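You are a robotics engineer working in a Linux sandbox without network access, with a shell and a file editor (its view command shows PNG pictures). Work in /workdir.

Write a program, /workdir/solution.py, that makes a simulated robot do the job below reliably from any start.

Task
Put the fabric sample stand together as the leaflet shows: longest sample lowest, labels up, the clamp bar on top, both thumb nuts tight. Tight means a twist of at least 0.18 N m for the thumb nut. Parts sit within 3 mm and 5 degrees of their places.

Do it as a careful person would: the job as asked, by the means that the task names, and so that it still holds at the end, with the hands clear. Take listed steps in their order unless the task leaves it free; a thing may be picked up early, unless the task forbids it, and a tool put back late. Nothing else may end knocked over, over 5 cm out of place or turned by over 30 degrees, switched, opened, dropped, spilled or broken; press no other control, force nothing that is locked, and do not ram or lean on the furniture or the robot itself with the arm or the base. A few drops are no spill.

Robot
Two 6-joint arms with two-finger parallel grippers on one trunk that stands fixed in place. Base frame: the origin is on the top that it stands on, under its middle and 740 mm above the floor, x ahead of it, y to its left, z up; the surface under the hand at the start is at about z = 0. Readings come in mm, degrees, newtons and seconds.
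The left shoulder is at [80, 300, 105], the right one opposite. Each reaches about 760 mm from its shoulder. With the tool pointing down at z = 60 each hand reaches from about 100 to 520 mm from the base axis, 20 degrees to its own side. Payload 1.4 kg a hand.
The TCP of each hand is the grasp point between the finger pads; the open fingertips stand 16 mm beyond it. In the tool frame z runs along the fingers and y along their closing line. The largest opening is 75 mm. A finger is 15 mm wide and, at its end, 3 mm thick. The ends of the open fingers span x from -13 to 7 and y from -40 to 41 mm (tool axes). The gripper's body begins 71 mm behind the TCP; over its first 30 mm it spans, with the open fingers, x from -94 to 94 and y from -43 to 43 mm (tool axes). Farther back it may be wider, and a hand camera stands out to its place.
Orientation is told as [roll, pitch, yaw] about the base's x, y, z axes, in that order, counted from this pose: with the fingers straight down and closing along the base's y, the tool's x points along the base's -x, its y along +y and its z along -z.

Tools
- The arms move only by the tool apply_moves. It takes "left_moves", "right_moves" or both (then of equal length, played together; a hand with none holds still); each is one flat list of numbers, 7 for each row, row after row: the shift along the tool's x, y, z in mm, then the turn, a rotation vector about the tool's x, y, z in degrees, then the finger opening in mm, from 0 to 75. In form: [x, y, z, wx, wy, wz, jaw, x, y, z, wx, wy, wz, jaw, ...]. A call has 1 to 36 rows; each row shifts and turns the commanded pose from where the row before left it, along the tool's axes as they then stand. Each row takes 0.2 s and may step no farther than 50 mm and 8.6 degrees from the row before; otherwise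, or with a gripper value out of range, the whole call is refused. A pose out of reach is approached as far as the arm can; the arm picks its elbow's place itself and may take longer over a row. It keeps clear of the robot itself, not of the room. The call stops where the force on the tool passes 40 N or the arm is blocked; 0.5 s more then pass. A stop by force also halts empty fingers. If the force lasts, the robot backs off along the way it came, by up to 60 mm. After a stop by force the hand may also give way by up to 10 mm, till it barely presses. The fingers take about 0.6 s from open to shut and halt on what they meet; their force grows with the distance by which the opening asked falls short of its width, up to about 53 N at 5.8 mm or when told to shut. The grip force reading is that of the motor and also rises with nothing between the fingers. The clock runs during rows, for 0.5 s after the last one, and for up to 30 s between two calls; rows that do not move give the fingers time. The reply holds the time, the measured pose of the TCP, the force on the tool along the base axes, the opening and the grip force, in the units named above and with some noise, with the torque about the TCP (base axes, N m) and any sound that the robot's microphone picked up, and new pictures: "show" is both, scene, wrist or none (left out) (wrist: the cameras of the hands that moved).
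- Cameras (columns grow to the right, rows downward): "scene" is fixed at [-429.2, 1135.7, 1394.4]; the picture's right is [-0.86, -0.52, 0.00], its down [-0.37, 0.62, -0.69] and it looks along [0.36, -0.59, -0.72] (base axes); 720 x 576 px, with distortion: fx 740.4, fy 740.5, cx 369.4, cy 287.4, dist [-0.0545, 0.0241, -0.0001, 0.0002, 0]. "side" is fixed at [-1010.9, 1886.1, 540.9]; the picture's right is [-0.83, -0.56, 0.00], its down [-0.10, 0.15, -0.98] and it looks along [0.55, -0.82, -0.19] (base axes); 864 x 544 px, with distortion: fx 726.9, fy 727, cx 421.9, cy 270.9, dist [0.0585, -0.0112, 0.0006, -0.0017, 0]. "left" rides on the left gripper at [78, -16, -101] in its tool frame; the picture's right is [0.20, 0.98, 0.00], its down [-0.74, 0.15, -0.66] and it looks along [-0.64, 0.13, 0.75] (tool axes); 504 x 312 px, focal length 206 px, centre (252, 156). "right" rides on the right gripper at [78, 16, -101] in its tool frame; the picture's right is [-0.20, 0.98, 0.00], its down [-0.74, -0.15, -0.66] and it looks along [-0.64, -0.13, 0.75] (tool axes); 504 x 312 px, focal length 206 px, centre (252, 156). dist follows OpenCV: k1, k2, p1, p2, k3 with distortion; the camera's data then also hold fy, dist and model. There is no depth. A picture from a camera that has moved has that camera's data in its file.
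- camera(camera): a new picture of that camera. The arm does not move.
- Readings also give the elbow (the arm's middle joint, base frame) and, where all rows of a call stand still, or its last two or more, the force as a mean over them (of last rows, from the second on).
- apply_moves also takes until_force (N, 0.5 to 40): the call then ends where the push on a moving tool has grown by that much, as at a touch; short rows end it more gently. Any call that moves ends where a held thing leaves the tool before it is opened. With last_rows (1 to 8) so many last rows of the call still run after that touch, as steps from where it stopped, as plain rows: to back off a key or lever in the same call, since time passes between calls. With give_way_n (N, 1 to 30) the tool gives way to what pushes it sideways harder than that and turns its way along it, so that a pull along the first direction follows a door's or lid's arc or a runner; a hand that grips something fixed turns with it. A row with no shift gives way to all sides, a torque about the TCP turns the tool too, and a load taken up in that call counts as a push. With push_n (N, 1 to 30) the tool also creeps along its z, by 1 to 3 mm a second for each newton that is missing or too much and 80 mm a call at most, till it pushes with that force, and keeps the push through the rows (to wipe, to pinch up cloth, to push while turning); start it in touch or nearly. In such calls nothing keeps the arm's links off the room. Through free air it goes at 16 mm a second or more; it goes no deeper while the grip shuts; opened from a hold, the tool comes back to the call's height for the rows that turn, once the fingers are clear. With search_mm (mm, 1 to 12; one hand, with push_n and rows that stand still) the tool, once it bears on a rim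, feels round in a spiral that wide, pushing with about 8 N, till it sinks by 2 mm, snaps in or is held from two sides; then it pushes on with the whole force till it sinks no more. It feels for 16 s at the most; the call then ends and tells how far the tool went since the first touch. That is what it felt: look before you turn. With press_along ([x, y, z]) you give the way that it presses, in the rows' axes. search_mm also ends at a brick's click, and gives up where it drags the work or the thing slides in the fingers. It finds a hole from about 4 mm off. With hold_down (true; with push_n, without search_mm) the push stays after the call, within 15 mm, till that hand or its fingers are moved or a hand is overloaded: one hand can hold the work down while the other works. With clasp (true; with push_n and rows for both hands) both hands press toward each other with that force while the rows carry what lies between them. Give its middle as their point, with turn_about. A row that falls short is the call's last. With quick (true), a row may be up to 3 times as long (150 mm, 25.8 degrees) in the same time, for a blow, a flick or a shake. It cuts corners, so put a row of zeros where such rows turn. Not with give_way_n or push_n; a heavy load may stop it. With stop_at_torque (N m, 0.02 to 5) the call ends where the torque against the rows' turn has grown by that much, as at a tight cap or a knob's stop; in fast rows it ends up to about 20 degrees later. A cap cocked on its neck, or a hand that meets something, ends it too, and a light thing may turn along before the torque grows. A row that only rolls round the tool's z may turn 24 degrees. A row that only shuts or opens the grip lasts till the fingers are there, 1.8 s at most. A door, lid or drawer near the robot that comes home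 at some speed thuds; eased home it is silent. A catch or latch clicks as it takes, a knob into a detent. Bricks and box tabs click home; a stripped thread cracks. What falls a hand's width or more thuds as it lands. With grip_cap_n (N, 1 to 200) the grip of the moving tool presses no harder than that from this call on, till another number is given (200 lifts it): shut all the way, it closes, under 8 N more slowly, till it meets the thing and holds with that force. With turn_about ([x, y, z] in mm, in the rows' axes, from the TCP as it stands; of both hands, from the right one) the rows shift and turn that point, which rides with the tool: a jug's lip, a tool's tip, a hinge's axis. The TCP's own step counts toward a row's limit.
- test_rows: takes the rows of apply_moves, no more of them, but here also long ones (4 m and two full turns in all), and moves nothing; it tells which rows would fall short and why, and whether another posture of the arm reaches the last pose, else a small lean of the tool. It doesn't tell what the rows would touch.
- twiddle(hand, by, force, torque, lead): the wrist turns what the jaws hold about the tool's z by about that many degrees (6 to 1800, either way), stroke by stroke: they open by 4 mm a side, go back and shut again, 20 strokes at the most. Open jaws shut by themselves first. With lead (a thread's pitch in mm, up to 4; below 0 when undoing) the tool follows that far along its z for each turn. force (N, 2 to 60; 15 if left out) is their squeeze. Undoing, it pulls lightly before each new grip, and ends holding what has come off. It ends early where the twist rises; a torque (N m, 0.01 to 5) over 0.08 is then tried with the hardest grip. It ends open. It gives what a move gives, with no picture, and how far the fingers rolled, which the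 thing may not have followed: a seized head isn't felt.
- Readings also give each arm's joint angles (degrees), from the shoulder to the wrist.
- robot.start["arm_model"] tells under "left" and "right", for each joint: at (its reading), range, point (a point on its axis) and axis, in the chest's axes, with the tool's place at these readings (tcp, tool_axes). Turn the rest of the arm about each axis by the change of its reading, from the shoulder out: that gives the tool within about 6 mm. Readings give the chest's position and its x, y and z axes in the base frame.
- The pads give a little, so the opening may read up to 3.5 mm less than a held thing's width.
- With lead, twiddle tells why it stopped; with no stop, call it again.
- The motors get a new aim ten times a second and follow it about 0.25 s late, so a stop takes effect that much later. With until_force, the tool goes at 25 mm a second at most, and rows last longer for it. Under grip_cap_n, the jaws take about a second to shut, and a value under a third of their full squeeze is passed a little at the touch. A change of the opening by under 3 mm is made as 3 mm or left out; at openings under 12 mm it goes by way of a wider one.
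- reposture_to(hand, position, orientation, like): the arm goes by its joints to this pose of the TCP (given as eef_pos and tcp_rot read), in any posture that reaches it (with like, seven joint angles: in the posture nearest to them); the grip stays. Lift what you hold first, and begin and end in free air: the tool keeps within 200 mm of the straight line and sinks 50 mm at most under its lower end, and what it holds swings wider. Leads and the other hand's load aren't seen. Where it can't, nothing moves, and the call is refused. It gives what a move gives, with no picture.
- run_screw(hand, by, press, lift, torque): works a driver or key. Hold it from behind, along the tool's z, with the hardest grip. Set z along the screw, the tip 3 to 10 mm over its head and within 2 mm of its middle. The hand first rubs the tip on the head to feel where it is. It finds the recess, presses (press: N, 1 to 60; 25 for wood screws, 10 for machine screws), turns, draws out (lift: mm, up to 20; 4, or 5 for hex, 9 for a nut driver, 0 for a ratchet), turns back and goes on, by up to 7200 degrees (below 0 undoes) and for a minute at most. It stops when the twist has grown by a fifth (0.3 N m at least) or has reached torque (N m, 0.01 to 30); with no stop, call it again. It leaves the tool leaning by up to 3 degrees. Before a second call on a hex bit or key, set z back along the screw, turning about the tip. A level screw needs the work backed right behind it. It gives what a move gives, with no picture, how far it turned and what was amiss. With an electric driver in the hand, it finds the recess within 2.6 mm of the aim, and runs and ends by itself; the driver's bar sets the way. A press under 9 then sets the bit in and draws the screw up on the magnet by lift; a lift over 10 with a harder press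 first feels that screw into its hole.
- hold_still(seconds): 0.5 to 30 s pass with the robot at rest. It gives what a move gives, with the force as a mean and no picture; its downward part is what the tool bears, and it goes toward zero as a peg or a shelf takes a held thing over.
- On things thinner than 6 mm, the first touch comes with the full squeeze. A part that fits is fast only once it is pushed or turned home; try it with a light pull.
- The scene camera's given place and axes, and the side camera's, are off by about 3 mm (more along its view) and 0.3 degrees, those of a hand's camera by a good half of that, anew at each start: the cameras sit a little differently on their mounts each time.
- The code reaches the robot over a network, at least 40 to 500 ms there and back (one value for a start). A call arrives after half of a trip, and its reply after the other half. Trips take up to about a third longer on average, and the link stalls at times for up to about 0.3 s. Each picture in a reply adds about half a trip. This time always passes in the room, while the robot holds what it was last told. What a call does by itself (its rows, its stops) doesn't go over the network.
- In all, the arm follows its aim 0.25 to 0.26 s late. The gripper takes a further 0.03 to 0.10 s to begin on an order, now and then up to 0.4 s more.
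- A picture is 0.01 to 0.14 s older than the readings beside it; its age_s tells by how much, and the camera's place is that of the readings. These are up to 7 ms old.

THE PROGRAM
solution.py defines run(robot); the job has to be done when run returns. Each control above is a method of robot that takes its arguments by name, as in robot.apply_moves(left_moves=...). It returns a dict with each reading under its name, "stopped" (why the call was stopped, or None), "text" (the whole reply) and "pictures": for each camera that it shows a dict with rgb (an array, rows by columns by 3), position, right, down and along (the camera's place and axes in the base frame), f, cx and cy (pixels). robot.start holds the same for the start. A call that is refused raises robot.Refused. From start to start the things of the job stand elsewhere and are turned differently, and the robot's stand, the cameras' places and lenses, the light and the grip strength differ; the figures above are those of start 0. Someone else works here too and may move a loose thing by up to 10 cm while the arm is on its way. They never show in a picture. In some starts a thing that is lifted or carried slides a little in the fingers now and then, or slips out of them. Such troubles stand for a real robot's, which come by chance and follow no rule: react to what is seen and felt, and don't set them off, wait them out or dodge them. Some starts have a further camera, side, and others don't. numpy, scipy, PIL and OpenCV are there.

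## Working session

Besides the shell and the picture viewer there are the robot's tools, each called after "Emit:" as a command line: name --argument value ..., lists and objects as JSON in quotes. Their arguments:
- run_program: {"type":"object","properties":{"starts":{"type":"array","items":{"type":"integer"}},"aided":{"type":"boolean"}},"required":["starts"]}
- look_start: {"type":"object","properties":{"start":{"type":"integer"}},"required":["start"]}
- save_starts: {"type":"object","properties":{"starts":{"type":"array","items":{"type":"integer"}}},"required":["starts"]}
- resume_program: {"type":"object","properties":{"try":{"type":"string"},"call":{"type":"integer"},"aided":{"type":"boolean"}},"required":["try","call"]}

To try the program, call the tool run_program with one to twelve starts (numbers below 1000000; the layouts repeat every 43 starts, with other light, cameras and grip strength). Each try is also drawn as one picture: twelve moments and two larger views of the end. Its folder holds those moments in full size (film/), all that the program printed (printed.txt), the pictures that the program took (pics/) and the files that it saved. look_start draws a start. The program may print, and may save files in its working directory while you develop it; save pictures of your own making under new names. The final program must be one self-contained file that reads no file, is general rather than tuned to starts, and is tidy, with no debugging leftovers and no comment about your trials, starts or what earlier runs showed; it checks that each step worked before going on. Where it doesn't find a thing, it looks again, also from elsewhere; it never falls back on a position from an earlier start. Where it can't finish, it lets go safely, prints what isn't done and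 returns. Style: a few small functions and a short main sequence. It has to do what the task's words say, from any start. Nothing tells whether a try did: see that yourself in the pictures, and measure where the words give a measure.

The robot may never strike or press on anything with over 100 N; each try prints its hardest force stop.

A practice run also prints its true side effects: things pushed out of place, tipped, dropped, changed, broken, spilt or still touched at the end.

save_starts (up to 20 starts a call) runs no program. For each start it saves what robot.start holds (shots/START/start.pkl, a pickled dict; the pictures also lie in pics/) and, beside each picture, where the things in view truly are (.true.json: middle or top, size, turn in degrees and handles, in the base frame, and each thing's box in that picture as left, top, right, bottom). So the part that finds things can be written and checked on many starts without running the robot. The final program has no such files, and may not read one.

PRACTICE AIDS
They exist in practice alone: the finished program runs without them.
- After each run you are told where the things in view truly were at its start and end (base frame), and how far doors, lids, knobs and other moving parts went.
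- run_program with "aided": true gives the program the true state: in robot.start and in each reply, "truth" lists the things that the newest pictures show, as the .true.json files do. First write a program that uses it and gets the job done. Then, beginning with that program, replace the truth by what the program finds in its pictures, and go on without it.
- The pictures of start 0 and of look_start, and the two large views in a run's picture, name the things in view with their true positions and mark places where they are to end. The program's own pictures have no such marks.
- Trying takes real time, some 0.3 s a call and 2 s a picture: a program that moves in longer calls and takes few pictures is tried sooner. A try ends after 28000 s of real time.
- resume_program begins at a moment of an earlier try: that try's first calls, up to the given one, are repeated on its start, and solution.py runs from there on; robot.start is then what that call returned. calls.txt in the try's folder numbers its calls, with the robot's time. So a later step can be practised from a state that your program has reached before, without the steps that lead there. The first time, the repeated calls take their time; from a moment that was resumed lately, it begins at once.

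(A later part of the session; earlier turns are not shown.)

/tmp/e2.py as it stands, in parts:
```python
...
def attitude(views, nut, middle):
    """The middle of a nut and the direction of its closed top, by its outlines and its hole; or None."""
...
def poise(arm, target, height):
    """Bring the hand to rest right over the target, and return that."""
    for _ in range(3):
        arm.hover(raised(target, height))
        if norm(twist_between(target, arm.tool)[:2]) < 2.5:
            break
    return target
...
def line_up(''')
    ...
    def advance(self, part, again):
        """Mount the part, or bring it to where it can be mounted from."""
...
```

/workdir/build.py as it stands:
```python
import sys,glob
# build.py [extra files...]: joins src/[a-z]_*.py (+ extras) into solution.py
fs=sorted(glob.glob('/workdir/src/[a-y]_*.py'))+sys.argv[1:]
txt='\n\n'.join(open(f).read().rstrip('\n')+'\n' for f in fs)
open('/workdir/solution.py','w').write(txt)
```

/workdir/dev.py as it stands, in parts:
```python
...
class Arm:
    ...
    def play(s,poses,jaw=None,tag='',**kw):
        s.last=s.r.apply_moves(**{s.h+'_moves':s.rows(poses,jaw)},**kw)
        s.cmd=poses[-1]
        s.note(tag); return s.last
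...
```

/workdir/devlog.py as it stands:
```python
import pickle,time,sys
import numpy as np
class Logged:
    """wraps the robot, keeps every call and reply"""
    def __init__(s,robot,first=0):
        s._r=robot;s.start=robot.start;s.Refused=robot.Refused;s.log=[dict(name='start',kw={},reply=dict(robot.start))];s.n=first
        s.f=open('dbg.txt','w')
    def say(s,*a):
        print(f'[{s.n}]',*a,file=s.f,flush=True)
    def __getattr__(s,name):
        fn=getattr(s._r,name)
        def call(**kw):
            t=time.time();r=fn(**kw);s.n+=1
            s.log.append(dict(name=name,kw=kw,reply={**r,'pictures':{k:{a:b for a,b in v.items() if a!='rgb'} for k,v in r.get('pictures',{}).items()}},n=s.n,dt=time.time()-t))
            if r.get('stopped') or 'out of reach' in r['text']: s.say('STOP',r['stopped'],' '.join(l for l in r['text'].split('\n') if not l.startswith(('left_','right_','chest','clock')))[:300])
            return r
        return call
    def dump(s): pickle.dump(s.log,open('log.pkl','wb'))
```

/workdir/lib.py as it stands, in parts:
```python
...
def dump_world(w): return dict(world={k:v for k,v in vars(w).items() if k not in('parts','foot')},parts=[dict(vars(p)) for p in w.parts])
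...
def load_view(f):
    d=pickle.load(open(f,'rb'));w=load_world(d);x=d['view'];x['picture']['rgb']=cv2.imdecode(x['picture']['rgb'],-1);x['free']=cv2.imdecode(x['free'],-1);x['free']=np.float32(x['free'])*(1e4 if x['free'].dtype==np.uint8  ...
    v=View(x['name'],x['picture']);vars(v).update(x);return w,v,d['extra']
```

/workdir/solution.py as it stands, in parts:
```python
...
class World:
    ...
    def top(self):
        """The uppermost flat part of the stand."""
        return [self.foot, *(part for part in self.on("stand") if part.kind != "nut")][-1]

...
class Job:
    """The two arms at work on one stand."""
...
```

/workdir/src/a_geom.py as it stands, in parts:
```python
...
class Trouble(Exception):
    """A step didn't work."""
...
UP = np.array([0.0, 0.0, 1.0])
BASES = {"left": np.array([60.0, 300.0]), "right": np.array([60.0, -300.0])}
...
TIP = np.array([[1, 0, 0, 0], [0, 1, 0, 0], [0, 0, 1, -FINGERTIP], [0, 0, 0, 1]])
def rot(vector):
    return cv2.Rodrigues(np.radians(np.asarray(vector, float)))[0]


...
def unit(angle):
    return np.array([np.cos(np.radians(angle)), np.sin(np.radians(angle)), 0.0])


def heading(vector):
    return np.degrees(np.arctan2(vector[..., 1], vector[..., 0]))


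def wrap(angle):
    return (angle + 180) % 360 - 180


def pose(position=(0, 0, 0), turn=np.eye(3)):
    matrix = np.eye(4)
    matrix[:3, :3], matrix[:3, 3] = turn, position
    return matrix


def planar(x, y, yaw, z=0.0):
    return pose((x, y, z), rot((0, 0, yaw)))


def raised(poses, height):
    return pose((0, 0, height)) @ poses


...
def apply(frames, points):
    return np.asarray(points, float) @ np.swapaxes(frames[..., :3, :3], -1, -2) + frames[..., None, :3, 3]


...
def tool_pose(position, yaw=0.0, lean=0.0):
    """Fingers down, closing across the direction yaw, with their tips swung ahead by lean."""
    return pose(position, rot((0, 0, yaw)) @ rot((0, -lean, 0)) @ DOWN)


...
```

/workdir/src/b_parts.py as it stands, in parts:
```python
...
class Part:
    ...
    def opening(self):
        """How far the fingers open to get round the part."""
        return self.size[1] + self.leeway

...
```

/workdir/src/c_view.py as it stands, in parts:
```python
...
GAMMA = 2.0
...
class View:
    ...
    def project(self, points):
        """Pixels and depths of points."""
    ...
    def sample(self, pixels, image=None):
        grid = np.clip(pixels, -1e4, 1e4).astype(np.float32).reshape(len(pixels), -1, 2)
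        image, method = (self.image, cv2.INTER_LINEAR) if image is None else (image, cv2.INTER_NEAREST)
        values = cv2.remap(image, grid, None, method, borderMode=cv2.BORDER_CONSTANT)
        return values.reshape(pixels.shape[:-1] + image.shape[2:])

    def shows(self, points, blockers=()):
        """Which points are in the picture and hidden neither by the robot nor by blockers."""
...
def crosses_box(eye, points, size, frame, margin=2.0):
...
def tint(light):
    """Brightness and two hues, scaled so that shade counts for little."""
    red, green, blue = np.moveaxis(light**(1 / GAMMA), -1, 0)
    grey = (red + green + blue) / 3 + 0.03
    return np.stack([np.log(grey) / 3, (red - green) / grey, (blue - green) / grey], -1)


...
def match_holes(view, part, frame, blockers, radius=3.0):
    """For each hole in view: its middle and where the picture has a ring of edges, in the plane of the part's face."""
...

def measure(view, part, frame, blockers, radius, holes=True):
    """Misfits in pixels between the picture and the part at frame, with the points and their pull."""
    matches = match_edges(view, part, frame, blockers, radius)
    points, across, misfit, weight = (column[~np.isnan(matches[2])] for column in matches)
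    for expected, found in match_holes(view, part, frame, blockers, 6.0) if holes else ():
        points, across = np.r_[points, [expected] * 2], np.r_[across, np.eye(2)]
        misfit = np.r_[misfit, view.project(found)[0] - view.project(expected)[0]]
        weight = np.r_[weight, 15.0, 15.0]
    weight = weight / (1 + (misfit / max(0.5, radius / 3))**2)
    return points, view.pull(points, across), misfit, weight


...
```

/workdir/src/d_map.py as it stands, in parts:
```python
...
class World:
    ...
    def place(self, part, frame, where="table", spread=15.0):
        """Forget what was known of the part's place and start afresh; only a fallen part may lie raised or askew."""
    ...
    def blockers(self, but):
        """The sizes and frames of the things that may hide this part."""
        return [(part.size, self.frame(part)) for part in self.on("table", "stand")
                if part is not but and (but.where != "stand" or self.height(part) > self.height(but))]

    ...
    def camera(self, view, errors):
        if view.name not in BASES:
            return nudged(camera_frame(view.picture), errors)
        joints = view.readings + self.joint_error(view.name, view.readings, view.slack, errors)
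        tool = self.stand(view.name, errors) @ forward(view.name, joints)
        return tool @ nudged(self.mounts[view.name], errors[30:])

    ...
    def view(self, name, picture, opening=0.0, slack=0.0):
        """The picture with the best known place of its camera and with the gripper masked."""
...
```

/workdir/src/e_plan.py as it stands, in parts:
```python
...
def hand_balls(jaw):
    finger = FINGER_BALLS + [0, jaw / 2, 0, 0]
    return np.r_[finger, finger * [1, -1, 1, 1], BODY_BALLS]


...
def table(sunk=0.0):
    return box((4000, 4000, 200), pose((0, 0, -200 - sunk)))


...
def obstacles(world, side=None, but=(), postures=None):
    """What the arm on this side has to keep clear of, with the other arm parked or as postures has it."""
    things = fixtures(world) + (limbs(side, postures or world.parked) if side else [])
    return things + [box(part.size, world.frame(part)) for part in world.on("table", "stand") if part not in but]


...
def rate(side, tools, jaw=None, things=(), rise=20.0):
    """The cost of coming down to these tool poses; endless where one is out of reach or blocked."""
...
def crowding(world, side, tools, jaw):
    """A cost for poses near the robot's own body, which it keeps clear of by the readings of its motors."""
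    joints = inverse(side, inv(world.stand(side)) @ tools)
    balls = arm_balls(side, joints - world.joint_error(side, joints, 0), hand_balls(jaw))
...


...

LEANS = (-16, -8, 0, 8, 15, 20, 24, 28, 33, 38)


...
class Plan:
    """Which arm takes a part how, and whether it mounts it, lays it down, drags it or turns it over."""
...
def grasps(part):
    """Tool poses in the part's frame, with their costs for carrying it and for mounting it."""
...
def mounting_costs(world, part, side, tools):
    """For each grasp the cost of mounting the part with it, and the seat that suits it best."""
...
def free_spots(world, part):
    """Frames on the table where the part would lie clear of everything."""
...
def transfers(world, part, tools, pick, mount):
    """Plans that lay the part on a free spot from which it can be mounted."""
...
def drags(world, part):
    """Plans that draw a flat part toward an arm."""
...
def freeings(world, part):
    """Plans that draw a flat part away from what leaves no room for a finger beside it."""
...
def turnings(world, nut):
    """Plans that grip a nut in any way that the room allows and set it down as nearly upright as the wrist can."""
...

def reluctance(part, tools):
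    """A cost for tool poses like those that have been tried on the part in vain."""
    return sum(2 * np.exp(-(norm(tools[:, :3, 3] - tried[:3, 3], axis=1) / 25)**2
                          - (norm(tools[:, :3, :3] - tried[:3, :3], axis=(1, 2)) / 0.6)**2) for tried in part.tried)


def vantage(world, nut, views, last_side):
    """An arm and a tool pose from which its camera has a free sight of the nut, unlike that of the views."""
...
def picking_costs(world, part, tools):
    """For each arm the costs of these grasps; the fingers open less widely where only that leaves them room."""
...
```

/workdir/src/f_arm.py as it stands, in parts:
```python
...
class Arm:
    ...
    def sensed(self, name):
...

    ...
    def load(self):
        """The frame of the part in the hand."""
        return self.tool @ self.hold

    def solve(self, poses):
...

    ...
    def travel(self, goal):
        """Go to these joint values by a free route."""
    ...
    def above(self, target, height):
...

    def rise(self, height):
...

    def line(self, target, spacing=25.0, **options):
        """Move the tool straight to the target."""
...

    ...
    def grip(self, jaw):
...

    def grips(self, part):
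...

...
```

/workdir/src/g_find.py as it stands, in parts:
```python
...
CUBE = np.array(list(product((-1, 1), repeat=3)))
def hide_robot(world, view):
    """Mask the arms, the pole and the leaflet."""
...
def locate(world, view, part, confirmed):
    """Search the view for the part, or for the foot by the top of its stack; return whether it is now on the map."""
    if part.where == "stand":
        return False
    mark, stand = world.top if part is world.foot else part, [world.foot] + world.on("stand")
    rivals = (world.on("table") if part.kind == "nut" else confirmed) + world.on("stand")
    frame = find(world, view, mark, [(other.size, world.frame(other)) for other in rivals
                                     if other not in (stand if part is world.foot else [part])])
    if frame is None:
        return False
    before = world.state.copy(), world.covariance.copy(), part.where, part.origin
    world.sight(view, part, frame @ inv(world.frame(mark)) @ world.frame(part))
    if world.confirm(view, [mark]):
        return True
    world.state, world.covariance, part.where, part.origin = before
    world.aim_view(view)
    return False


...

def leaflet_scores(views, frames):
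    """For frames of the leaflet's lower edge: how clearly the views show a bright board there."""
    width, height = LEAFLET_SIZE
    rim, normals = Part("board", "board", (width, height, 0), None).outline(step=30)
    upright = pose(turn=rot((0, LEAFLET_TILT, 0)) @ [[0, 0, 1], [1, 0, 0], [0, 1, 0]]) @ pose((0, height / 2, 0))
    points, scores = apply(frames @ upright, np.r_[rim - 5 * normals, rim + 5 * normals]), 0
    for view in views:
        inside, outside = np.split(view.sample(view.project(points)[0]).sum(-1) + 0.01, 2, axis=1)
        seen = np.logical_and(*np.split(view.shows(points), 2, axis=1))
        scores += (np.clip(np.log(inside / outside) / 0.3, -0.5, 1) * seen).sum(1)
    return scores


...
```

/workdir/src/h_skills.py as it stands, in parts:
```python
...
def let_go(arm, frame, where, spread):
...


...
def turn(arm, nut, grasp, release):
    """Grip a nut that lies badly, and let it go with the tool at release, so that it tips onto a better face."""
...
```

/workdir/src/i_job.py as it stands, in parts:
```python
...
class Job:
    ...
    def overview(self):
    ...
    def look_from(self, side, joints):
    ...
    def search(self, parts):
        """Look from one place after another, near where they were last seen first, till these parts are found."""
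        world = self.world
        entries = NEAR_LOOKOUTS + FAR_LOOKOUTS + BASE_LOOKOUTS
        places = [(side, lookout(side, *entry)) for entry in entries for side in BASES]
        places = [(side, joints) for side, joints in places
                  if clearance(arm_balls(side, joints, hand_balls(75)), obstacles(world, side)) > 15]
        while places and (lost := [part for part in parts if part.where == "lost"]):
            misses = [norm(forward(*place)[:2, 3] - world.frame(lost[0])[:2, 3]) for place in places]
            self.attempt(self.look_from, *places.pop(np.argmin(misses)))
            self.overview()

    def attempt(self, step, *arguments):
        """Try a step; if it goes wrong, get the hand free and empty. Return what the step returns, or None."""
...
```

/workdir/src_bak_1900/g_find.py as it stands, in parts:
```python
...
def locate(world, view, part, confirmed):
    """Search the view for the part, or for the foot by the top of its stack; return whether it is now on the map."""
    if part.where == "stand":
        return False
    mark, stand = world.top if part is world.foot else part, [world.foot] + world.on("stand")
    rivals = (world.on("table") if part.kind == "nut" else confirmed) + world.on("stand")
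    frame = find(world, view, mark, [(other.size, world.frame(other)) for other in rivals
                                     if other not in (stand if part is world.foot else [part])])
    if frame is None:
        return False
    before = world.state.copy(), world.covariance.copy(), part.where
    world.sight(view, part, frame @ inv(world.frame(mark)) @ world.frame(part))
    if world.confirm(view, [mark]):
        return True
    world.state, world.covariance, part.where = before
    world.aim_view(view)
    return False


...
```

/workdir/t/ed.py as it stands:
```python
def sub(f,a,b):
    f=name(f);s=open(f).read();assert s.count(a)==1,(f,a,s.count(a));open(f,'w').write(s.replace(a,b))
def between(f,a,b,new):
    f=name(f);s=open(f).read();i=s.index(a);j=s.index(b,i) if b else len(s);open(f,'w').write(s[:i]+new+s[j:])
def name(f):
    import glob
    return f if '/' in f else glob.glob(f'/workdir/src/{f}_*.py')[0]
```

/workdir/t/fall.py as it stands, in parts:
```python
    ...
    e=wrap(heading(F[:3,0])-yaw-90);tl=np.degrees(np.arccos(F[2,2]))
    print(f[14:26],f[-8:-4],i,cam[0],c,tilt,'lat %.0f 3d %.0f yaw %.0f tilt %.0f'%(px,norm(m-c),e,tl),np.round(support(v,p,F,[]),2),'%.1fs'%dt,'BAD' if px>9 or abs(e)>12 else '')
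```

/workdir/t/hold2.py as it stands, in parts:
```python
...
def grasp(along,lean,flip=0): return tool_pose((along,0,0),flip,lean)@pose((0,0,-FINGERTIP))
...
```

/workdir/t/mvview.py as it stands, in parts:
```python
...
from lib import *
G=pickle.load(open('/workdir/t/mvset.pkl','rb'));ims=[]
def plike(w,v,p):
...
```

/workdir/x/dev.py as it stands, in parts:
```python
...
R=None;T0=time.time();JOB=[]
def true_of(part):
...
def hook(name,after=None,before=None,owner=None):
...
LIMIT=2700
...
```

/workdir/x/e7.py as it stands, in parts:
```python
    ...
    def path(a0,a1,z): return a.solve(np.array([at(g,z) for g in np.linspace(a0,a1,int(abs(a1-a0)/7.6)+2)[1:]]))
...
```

```bash
cd /workdir; export OMP_NUM_THREADS=1 OPENBLAS_NUM_THREADS=1
cp src_bak_1900/g_find.py src/g_find.py
cat > /tmp/e.py <<'EOF'
import sys;sys.path.insert(0,'/workdir/t')
from ed import *
sub('g','before = world.state.copy(), world.covariance.copy(), part.where','before = world.state.copy(), world.covariance.copy(), part.where, part.origin')
sub('g','    world.state, world.covariance, part.where = before','    world.state, world.covariance, part.where, part.origin = before')
sub('g','def leaflet_scores(','''def hue_mask(world, view, part):
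    """For each pixel: 1 for the part's hue, down to -1, and 0 where the robot may be in the way."""
    bare = apply(world.bench, list(product(range(-300, 301, 25), range(-500, 501, 25), [0])))
    table_light = np.median(view.sample(view.project(bare[view.shows(bare)])[0]), 0)
    own = tint(np.array(part.colour)**GAMMA)
    off = norm((tint(view.image / table_light) - own) * [0.3, 1, 1], axis=-1) / (0.03 + 0.3 * norm(own[1:]))
    return np.float32(np.clip(4 - 4 * off, -1, 1) * (view.free > 9000))


def hue_within(view, mask, part, middles):
    """How much more of its hue than not the view has within the outlines of a flat part with these middle frames."""
    angles = np.radians(list(product(np.arange(6, 180, 12), np.arange(11.25, 180, 22.5))))
    eyes = apply(inv(middles), [view.camera[:3, 3]])
    diagonal = np.cos(angles[:, [0, 1, 1]]) * np.where(UP, -np.sign(eyes[..., 1:2] * eyes[..., 2:]), 1) * part.size / 2
    area = np.sin(angles).prod(1) * (np.abs(eyes) @ [0, part.size[2] / part.size[1], 1])
    seen = area / np.maximum(norm(eyes - diagonal, axis=-1), 80)**3
    return 2.5 * (view.sample(view.project(apply(middles, diagonal))[0], mask) * seen).mean(1)


def leaning(world, views, part):
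    """The frame, upper face up, in which a flat part that fell about where the map has it suits the views, or None."""
    last, dice = world.frame(part), np.random.default_rng(0)
    middles = planar(*last[:2, 3], heading(last[:3, 0]), 50)[None]
    masks = [hue_mask(world, view, part) * norm(view.camera[:3, 3] - middles[0, :3, 3])**2 for view in views]
    for count, shrink in zip([4000] + [500] * 17, 0.8**np.arange(18)):
        twists = dice.normal(size=(count, 6)) * [30, 30, 25, 45, 15, 15] * shrink
        middles = np.r_[middles, dice.choice(middles, count) @ [pose(twist[:3], rot(twist[3:])) for twist in twists]]
        scores = sum(hue_within(view, mask, part, middles) for view, mask in zip(views, masks))
        middles = middles[np.argsort(-scores)[:15]]
    frame = middles[0] @ pose(turn=rot((180 * (middles[0, 2, 2] < 0), 0, 0))) @ pose(-UP * part.size[2] / 2)
    return frame if scores.max() > 0.7 else None


def leaflet_scores(''')
sub('c','def measure(view','''def plain_holes(view, part, frame, blockers):
    """Whether the view has the part's holes without eyelets, as they are on the back of a sample."""
    rings, marks = [[radius * unit(angle) for angle in range(0, 360, 15)] for radius in (5.3, 10.5)], []
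    for _, hole in match_holes(view, part, frame, blockers):
        eyelet, fabric = tint(view.sample(view.project(hole + rings @ frame[:3, :3].T)[0]))
        marks.append(np.median(norm(eyelet - np.median(fabric, 0), axis=1)))
    return max(marks, default=1) < 0.06


def measure(view''')
# plans
sub('e','LEANS = (-16, -8, 0, 8, 15, 20, 24, 28, 33, 38)','LEANS = (-16, -8, 0, 8, 15, 20, 24, 28, 33, 38)\nSTEEP = 0.8')
sub('e','def reluctance(part','''def by_faces(part, frame):
    """Grasps on the upper edge of a flat part that leans steeply, their costs, and the tilt to let it go at."""
    upper, reach = np.sign(frame[2, 1]), part.size[0] / 2 - 20
    options = np.array(list(product(np.linspace(-reach, reach, 11), (12, 22), (0, 180), range(-28, 43, 14))))
    tools = [pose((along, upper * (part.size[1] / 2 - depth), part.size[2] / 2), rot((-upper * 90, 0, 0)))
             @ tool_pose((0, 0, 0), yaw, lean) @ TIP for along, depth, yaw, lean in options]
    return np.array(tools), (options[:, 0] / 60)**2 - options[:, 1] / 10 + (options[:, 3] / 50)**2, (upper * 55, 0, 0)


def by_end(part, end):
    """Grasps on one end of a flat part, their costs, and the tilt at which it is over its other end."""
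    options = np.array(list(product((12, 24), (0, 180), (15, 24, 33, 42))))
    tools = [planar(end * (part.size[0] / 2 - inset), 0, 90 + 90 * end) @ tool_pose((0, 0, 0), 0, lean)
             @ planar(0, 0, roll) @ TIP for inset, roll, lean in options]
    return np.array(tools), options[:, 0] / 20, (0, -end * 115, 0)


def rightings(world, part):
    """Plans that let a flat part which leans steeply or lies label down tip over onto a free spot, label up."""
    frame, spots = world.frame(part), free_spots(world, part)[::3]
    steep, middle = frame[2, 2] < STEEP, pose(UP * part.size[2] / 2)
    ways = [by_faces(part, frame)] if steep else [by_end(part, -1), by_end(part, 1)]
    jaw = part.size[2] + 26 if steep else part.opening
    for side, (tools, cost, tilt) in product(BASES, ways):
        things, tipped = obstacles(world, side, [part]) + [table(12)], pose(turn=rot(tilt))
        lowest = min(apply(tipped @ middle, CUBE * part.size / 2), key=lambda corner: corner[2].round(1))
        releases = spots @ raised(tipped, -lowest[2])
        cost = cost + rate(side, frame @ tools, jaw, things) + reluctance(part, frame @ tools)
        for index in np.argsort(cost + crowding(world, side, frame @ tools, jaw))[:16]:
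            total = cost[index] + rate(side, releases @ tools[index], jaw, things) + np.abs(spots[:, 1, 3]) / 300
            yield Plan(total.min(), "turn", side, tools[index], releases[total.argmin()] @ tools[index], jaw)


def reluctance(part''')
EOF
echo draft; sed -n 1,5p /dev/null; grep -n "CUBE" src/*.py | head
```

```text
draft
src/g_find.py:5:CUBE = np.array(list(product((-1, 1), repeat=3)))
src/g_find.py:12:        view.cover(CUBE * [40, 104, 4] + [*base, 4])
src/g_find.py:17:        view.cover(apply(frame, CUBE * half))
```

```bash
cd /workdir; export OMP_NUM_THREADS=1 OPENBLAS_NUM_THREADS=1
python3 - <<'EOF'
s=open('/tmp/e.py').read()
s=s[:s.index("sub('e','def reluctance(part'")]
s+='''sub('e','def reluctance(part',"""def by_faces(part, upper):
    \\"\\"\\"Grasps on the upper edge of a flat part, their costs, and its frame as it leans over a spot.\\"\\"\\"
    reach, edge = part.size[0] / 2 - 20, np.array([0, upper * part.size[1] / 2, 0])
    options = np.array(list(product(np.linspace(-reach, reach, 11), (12, 22), (0, 14), (0, 180), range(-28, 43, 14))))
    tools = [pose((along, edge[1] - upper * depth, part.size[2] / 2), rot((upper * (cant - 90), 0, 0)))
             @ tool_pose((0, 0, 0), yaw, lean) @ TIP for along, depth, cant, yaw, lean in options]
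    costs = ((options - [0, 22, 0, 0, 0])**2) @ np.array([60, 12, 14, np.inf, 50])**-2
    return np.array(tools), costs, pose(-edge, rot((upper * 52, 0, 0))) @ pose(edge)


def by_end(part, end):
    \\"\\"\\"Grasps on one end of a flat part, their costs, and its frame as it stands past upright on the other end.\\"\\"\\"
    half, options = end * part.size[0] / 2, np.array(list(product((12, 24), (0, 180), (15, 24, 33, 42))))
    tools = [tool_pose((half - end * inset, 0, 0), 90 + 90 * end, lean) @ planar(0, 0, roll) @ TIP
             for inset, roll, lean in options]
    tipped = pose((0.8 * half, 0, 0), rot((0, -end * 115, 0))) @ pose((half, 0, -part.size[2]))
    return np.array(tools), options[:, 0] / 20, tipped


def rightings(world, part):
    \\"\\"\\"Plans that let a flat part which leans steeply or lies label down tip over onto a free spot, label up.\\"\\"\\"
    frame, spots = world.frame(part), free_spots(world, part)
    steep = frame[2, 2] < STEEP
    ways = [by_faces(part, np.sign(frame[2, 1]))] if steep else [by_end(part, -1), by_end(part, 1)]
    part.width, part.leeway = (part.size[2], 26.0) if steep else (part.size[1], 18.0)
    for side, (tools, cost, tipped) in product(BASES, ways):
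        things, picks = obstacles(world, side, [part]) + [table(12)], frame @ tools
        cost = cost + rate(side, picks, part.opening, things) + crowding(world, side, picks, part.opening)
        cost += reluctance(part, picks)
        for index in np.argsort(cost)[:16]:
            releases = spots @ tipped @ tools[index]
            total = rate(side, releases, part.opening, things) + norm(spots[:, :2, 3] - [300, 0], axis=1) / 200
            yield Plan(cost[index] + total.min(), "turn", side, tools[index], releases[total.argmin()])


def reluctance(part""")
between('e','def vantage(','def picking_costs(',"""def vantage(world, part, views, last_side):
    \\"\\"\\"An arm and a tool pose from which its camera has a free sight of the part, unlike that of the views.\\"\\"\\"
    middle, options = part.middle(world.frame(part)), []
    over, back = (middle, 0) if part.kind == "nut" else (np.r_[middle[:2], 110], 100)
    yaws, leans, heights = np.array(list(product(range(0, 360, 15), (0, 15, 30, 40), (65, 110)))).T
    tools = np.array([tool_pose(over + UP * height - back * unit(yaw), yaw, lean)
                      for yaw, lean, height in zip(yaws, leans, heights)])
    for side in BASES:
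        eyes = (tools @ world.mounts[side])[:, :3, 3]
        cost = rate(side, tools, 75, obstacles(world, side), 0) + reluctance(part, tools) + 3 * (side != last_side)
        cost += 8 * np.any([crosses_box(middle, eyes, *blocker) for blocker in world.blockers(part)], axis=0)
        for view in views:
            cost += 8 * np.exp(-(wrap(heading(eyes - middle) - heading(view.camera[:3, 3] - middle)) / 50)**2)
        cost += ((leans - 25) / 20)**2 + heights / 25
        options.append((cost.min(), side, tools[cost.argmin()]))
    cost, side, tool = min(options, key=lambda option: option[0])
    if np.isinf(cost):
        raise Trouble(f"neither arm can get near the {part.name}")
    return side, tool


""")
sub('e','        part.leeway, costs = leeway, {}','        part.width, part.leeway, costs = part.size[1], leeway, {}')
between('e','def plan_for(',None,"""def fittings(world, part):
    \\"\\"\\"Plans that mount the part or, where that is hard, bring it nearer to that.\\"\\"\\"
    tools, carrying, mounting = grasps(part)
    pick, plans, mount = picking_costs(world, part, tools), [], {}
    for side in BASES:
        cost, seat = mounting_costs(world, part, side, tools)
        pick[side], mount[side] = pick[side] + carrying, carrying + cost + mounting
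        total = pick[side] + cost + mounting
        plans.append(Plan(total.min(), "mount", side, tools[total.argmin()], seat[total.argmin()]))
    if min(plan.cost for plan in plans) > 3.5:
        plans += transfers(world, part, tools, pick, mount)
    if min(plan.cost for plan in plans) > 9:
        if part.kind == "nut":
            plans += turnings(world, part)
        elif world.height(part) < 24:
            plans += [*freeings(world, part), *drags(world, part)]
    return plans


def plan_for(world, part):
    \\"\\"\\"The best plan for the part as it lies, or None.\\"\\"\\"
    askew = part.kind != "nut" and min(part.axis[2], world.frame(part)[2, 2]) < STEEP
    best = min((rightings if askew else fittings)(world, part), key=lambda plan: plan.cost)
    return best if best.cost < 99 else None
""")
sub('b',"""    leeway: float = 18.0
""","""    width: float = 0.0
    leeway: float = 18.0
""")
sub('b','''+"'''"+'''        """How far the fingers open to get round the part."""
        return self.size[1] + self.leeway'''+"''','''"+'''        """How far the fingers open to get round the width that is to be gripped."""
        return self.width + self.leeway'''+"'''"+''')
sub('f','carried = hand_balls(self.jaw if self.part is None else self.part.size[1])','carried = hand_balls(self.jaw if self.part is None else self.part.width)')
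sub('f','self.sensed("width") - part.size[1] + 1.2','self.sensed("width") - part.width + 1.2')
sub('f','raise Trouble(f"the {self.side} arm was stopped")','raise Trouble(f"the {self.side} arm was stopped: {self.reply[\\'stopped\\'] or \\'out of reach\\'}")')
sub('f','        self.part = self.hold = None','        self.part = self.hold = self.view = None')
sub('f','        return self.world.view(self.side, picture, self.sensed("width"), self.slack)','        self.view = self.world.view(self.side, picture, self.sensed("width"), self.slack)\\n        return self.view')
sub('h',"""            raise Trouble(f"the {part.name} has been moved")
""","""            raise Trouble(f"the {part.name} has been moved")
        if seen and part.kind == "sample" and plain_holes(arm.view, part, world.frame(part), world.blockers(part)):
            part.axis, part.fallen = -UP, True
            raise Trouble(f"the {part.name} lies label down")
""")
between('h','def turn(','def line_up(',"""def turn(arm, part, grasp, release):
    \\"\\"\\"Grip a part that lies badly, and let it go with the tool at release, so that it tips onto a better face.\\"\\"\\"
    arm.jaw, target = part.opening, arm.world.frame(part) @ grasp
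    part.tried += (target,)
    arm.travel(arm.above(target @ pose(-30 * UP), 25))
    poise(arm, target @ pose(-30 * UP), 0)
    arm.line(target, spacing=5)
    arm.grip(0)
    if not arm.grips(part):
        raise Trouble(f"the fingers didn't close on the {part.name} as they should")
    arm.part, arm.hold, part.where, part.tried, part.axis = part, inv(grasp), "hand", (), UP
    arm.rise(40)
    arm.travel(arm.above(release, 40))
    arm.line(raised(release, 12))
    arm.line(raised(release, -4), spacing=5)
    let_go(arm, planar(*part.middle(arm.load)[:2], heading(arm.load[:3, 0])), "table", 10.0)
    arm.rise(40)


""")
sub('h','if part and arm.sensed("width") < part.size[1] - 8:','if part and arm.sensed("width") < 0.6 * part.width:')
between('i','    def inspect(self, nut):','    def advance(',"""    def look_round(self, part):
        \\"\\"\\"Views of the part from three sides.\\"\\"\\"
        views = []
        for _ in range(3):
            side, tool = vantage(self.world, part, views, self.arm.side)
            part.tried += (tool,)
            views.append(self.look_from(side, self.arms[side].solve(tool)))
        return views

    def inspect(self, nut):
        \\"\\"\\"Learn how a nut lies.\\"\\"\\"
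        found = attitude(self.look_round(nut), nut.middle(self.world.frame(nut)))
        if found is None:
            nut.where = "lost"
            raise Trouble(f"the {nut.name} isn't where it was")
        middle, nut.axis = found
        nut.fallen = middle[2] > 11
        self.world.place(nut, pose(middle - UP * nut.size[2] / 2), spread=3.0)

    def examine(self, part):
        \\"\\"\\"Learn how a flat part lies that has fallen; the edges alone don't tell that well where it leans steeply.\\"\\"\\"
        frame = leaning(self.world, [self.overview(), *self.look_round(part)], part)
        if part.fallen and frame is not None and (frame[2, 2] < STEEP or part.where == "lost"):
            self.world.place(part, frame, spread=8.0)

""")
sub('i',"""            self.search([foot, part])
            if "lost" not in (foot.where, part.where):""","""            if part.fallen and part.kind != "nut":
                self.attempt(self.examine, part)
            self.search([foot, part])
            if "lost" not in (foot.where, part.where) and not part.done:""")
'''
open('/tmp/e2.py','w').write(s)
EOF
python3 /tmp/e2.py && python3 -c "import lib" && wc -l src/* | tail -1; awk 'length>120{print FILENAME": "FNR}' src/*; grep -n "\.opening\|size\[1\]" src/*.py | cut -c1-150
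```

```text
 1968 total
src/c_view.py:77:    high = np.array([size[0] / 2, size[1] / 2, size[2]]) + margin
src/e_plan.py:236:        cost += rate(side, seated, part.opening, things, rise=0) / 2
src/e_plan.py:249:    spots = spots[clearance(placed(spots, np.array([[0, 0, 4, part.size[1] / 2]])), things) > 10]
src/e_plan.py:265:        totals = np.hstack([costs[side][best[side]] + rate(side, spots[:, None] @ tools[best[side]], part.opening,
src/e_plan.py:326:    frame, level, jaw = world.frame(nut), hands[cants == 0], nut.opening
src/e_plan.py:344:    reach, edge = part.size[0] / 2 - 20, np.array([0, upper * part.size[1] / 2, 0])
src/e_plan.py:366:    part.width, part.leeway = (part.size[2], 26.0) if steep else (part.size[1], 18.0)
src/e_plan.py:369:        cost = cost + rate(side, picks, part.opening, things) + crowding(world, side, picks, part.opening)
src/e_plan.py:373:            total = rate(side, releases, part.opening, things) + norm(spots[:, :2, 3] - [300, 0], axis=1) / 200
src/e_plan.py:408:        part.width, part.leeway, costs = part.size[1], leeway, {}
src/e_plan.py:411:            costs[side] = rate(side, raised(picks, 3 * part.fallen), part.opening, things) + 99 * (part.axis[2] < 0.9)
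src/e_plan.py:412:            costs[side] += reluctance(part, picks) + crowding(world, side, picks, part.size[1] + 18)
src/g_find.py:209:    area = np.sin(angles).prod(1) * (np.abs(eyes) @ [0, part.size[2] / part.size[1], 1])
src/h_skills.py:75:    arm.jaw = part.opening
src/h_skills.py:96:    arm.grip(part.opening + 2)
src/h_skills.py:127:    arm.jaw, target = part.opening, arm.world.frame(part) @ grasp
src/h_skills.py:280:        cost = rate(arm.side, spots @ inv(arm.hold), part.opening, obstacles(world, arm.side))
```

```bash
cd /workdir; export OMP_NUM_THREADS=1 OPENBLAS_NUM_THREADS=1
cat > /tmp/e.py <<'EOF'
import sys;sys.path.insert(0,'/workdir/t')
from ed import *
sub('i','''        frame = leaning(self.world, [self.overview(), *self.look_round(part)], part)
        if part.fallen and frame is not None and (frame[2, 2] < STEEP or part.where == "lost"):
            self.world.place(part, frame, spread=8.0)
''','''        world = self.world
        frame = leaning(world, [self.overview(), *self.look_round(part)], part)
        if part.fallen and frame is not None:
            if part.where == "lost" or min(frame[2, 2], world.frame(part)[2, 2]) < STEEP:
                world.place(part, frame, spread=8.0)
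''')
sub('e','    for side, (tools, cost, tipped) in product(BASES, ways):','    for side, (tools, cost, tipped) in product(BASES, ways) if len(spots) else ():')
sub('e','''key=lambda plan: plan.cost)
    return best if best.cost < 99 else None''','''key=lambda plan: plan.cost, default=None)
    return best if best and best.cost < 99 else None''')
EOF
python3 /tmp/e.py
cat > t/mv.py <<'EOF'
import sys;sys.path.insert(0,'/workdir')
from lib import *
G=pickle.load(open('/workdir/t/mvset.pkl','rb'));half=int(sys.argv[1]);lo,hi=map(float,sys.argv[2:4]);G=[g for g in G if lo<=g[0][4]<=hi]
def xyz(F): return np.r_[F[:3,3],heading(F[:3,0])].round()
for k,keep in G[half::2]:
    views=[]
    for f,cam in keep:
        w,v,_=load_view(f);hide_robot(w,v);v.camera=cam
        if cam[2,3]>190: views.append(v)
    w=load_view(keep[0][0])[0];p=w.parts[k[1]];t0=time.time();F=leaning(w,views,p);dt=time.time()-t0
    if F is None: print(k,None);continue
    m=p.middle(F)
    print(k[0][4:].replace('start',''),p.name[:4],k[2:5],len(views),'d',(m-k[2]).round(),'yaw %.0f tilt %.0f'%(wrap(heading(F[:3,0])-90),np.degrees(np.arccos(F[2,2]))),'%.0fs'%dt,'BAD' if norm(m-k[2])>12 or abs(np.degrees(np.arccos(abs(F[2,2])))-min(k[4],180-k[4]))>10 else '',end=' ')
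    if F[2,2]<STEEP:
        w.place(p,F);p.tried=();t0=time.time();r=plan_for(w,p)
        print(r and (r.side,round(float(r.cost),1),xyz(r.grasp@inv(TIP)),xyz(r.target)),'%.0fs'%(time.time()-t0),end='')
    print(flush=True)
EOF
time (python3 t/mv.py 0 40 100 > /tmp/s0.txt 2>&1 & python3 t/mv.py 1 40 100 > /tmp/s1.txt 2>&1; wait); cat /tmp/s0.txt /tmp/s1.txt | sort
```

```text
('035_start427', 4, (428.0, -80.0, 44.0), -45.0, 60, 170) None
349 red  ((404.0, 136.0, 77.0), -89.0, 67) 4 d [-4. -2. -3.] yaw -89 tilt 71 3s  ('left', 0.5, array([-25.,  -3.,   4., 166.]), array([277.,   1.,  37., 111.])) 6s
361 clam ((434.0, -172.0, 98.0), 90.0, 50) 5 d [ 3. -1. -4.] yaw -89 tilt 59 4s  ('right', 0.2, array([ -6.,  -3.,   5., 180.]), array([ 284.,   -3.,   38., -140.])) 9s
365 navy ((314.0, -41.0, 82.0), -54.0, 60) 7 d [ 9. -2.  5.] yaw -82 tilt 50 5s  ('left', 1.1, array([  0.,   3.,   4., 180.]), array([315., 199.,  37., 180.])) 2s
380 red  ((413.0, 55.0, 44.0), -90.0, 61) 3 d [ 3. -5. -7.] yaw -86 tilt 49 3s BAD None 6s
388 teal ((373.0, -25.0, 86.0), -109.0, 49) 5 d [-0.  0. -4.] yaw -89 tilt 58 4s  ('right', 0.5, array([  0.,  -3.,   4., 180.]), array([ 265.,   76.,   37., -160.])) 3s
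388 teal ((374.0, -23.0, 86.0), -128.0, 68) 4 d [1. 3. 1.] yaw -94 tilt 57 3s BAD ('right', 0.5, array([  0.,  -3.,   4., 180.]), array([ 265.,   76.,   37., -160.])) 3s
388 teal ((378.0, -23.0, 53.0), 91.0, 90) 6 d [ 3. -0. -1.] yaw -90 tilt 87 4s  ('right', 0.6, array([  0.,  -3.,   4., 166.]), array([ 261.,   75.,   37., -169.])) 3s
401 teal ((377.0, -160.0, 43.0), -90.0, 57) 4 d [-2. -1. -3.] yaw -89 tilt 52 3s  ('right', 1.3, array([-19., -13.,   4., 180.]), array([271., -80.,  45., 180.])) 2s
409 navy ((365.0, -202.0, 42.0), -90.0, 51) 7 d [-0.  2. -3.] yaw -90 tilt 58 4s  ('left', 1.2, array([   0.,    3.,    4., -166.]), array([ 336.,  174.,   37., -171.])) 2s
413 teal ((381.0, -160.0, 43.0), -90.0, 57) 4 d [ 3. -3. -4.] yaw -89 tilt 55 3s  ('right', 1.1, array([-19., -13.,   4., 180.]), array([271., -30.,  45., 180.])) 2s
421 clam ((432.0, -98.0, 98.0), -45.0, 50) 5 d [-6.  3.  8.] yaw 146 tilt 63 4s BAD ('right', 0.6, array([  0.,   3.,   5., -28.]), array([ 261.,   -7.,   36., -118.])) 9s
real	0m52.513s
user	1m26.148s
sys	0m8.377s
```

```bash
cd /workdir; cat >> x/dev.py <<'EOF'
def _lean(F,w,views,p):
    T=true_of(p);m=None if F is None else p.middle(F)
    R.say('  LEANING',p.name[:5],p.where,'map',p.middle(w.frame(p)),round(np.degrees(np.arccos(min(1,w.frame(p)[2,2])))),'fit',m,F is not None and (round(wrap(heading(F[:3,0])-90)),round(np.degrees(np.arccos(F[2,2])))),T)
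    pickle.dump(dict(world=lib.dump_world(w),part=w.parts.index(p),truth=T,views=[dict(name=v.name,camera=v.camera,free=cv2.imencode('.png',np.uint16(np.clip(v.free,0,1e4)))[1],picture={**v.picture,'rgb':cv2.imencode('.png',v.picture['rgb'])[1]}) for v in views]),open(f'l{R.n:04d}.pkl','wb'))
hook('leaning',_lean)
hook('turn',lambda r,a,p,*k:R.say(' turned',p.name[:5],true_of(p)))
EOF
cat > x/exp_lean.py <<'EOF'
import os
RNG=np.random.default_rng(int(os.getcwd().split('start')[-1]))
BUDGET={};FLIP={};LIMIT=2900
_thread=thread
def thread(arm,top,doubt,taps):
    part=arm.part
    if BUDGET.setdefault(part.name,int(RNG.random()<0.6)):
        BUDGET[part.name]-=1
        off=[RNG.uniform(-8,8),RNG.choice([-1,1])*RNG.uniform(4,26),RNG.uniform(4,22)]
        arm.line(top@planar(*off[:2],RNG.uniform(-4,4),off[2])@inv(arm.hold),rest=2)
        R.say('DROP',part.name,xyz(arm.load),np.array(off))
        arm.jaw=70.;arm.play([arm.aim],rest=4)
        R.say('   fell',true_of(part));R.troubles-=1
        arm.reply=dict(arm.reply);arm.reply[arm.side+'_width']=0.
        raise Trouble('dropped '+part.name[:5])
    return _thread(arm,top,doubt,taps)
_assemble=Job.assemble
def assemble(j,part):
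    if part.kind=='nut': raise RuntimeError('flats done')
    R.troubles=0
    if part.kind=='sample' and part.where=='table' and RNG.random()<0.2:
        part.axis,part.fallen=-UP,True;BUDGET[part.name]=0;R.say('FORCED FLIP',part.name)
    _assemble(j,part)
    R.say('DONE',part.name,true_of(part))
Job.assemble=assemble
EOF
python3 build.py x/dev.py x/exp_lean.py; python3 -c "import ast;ast.parse(open('solution.py').read())"
```

```text
(no output)
```

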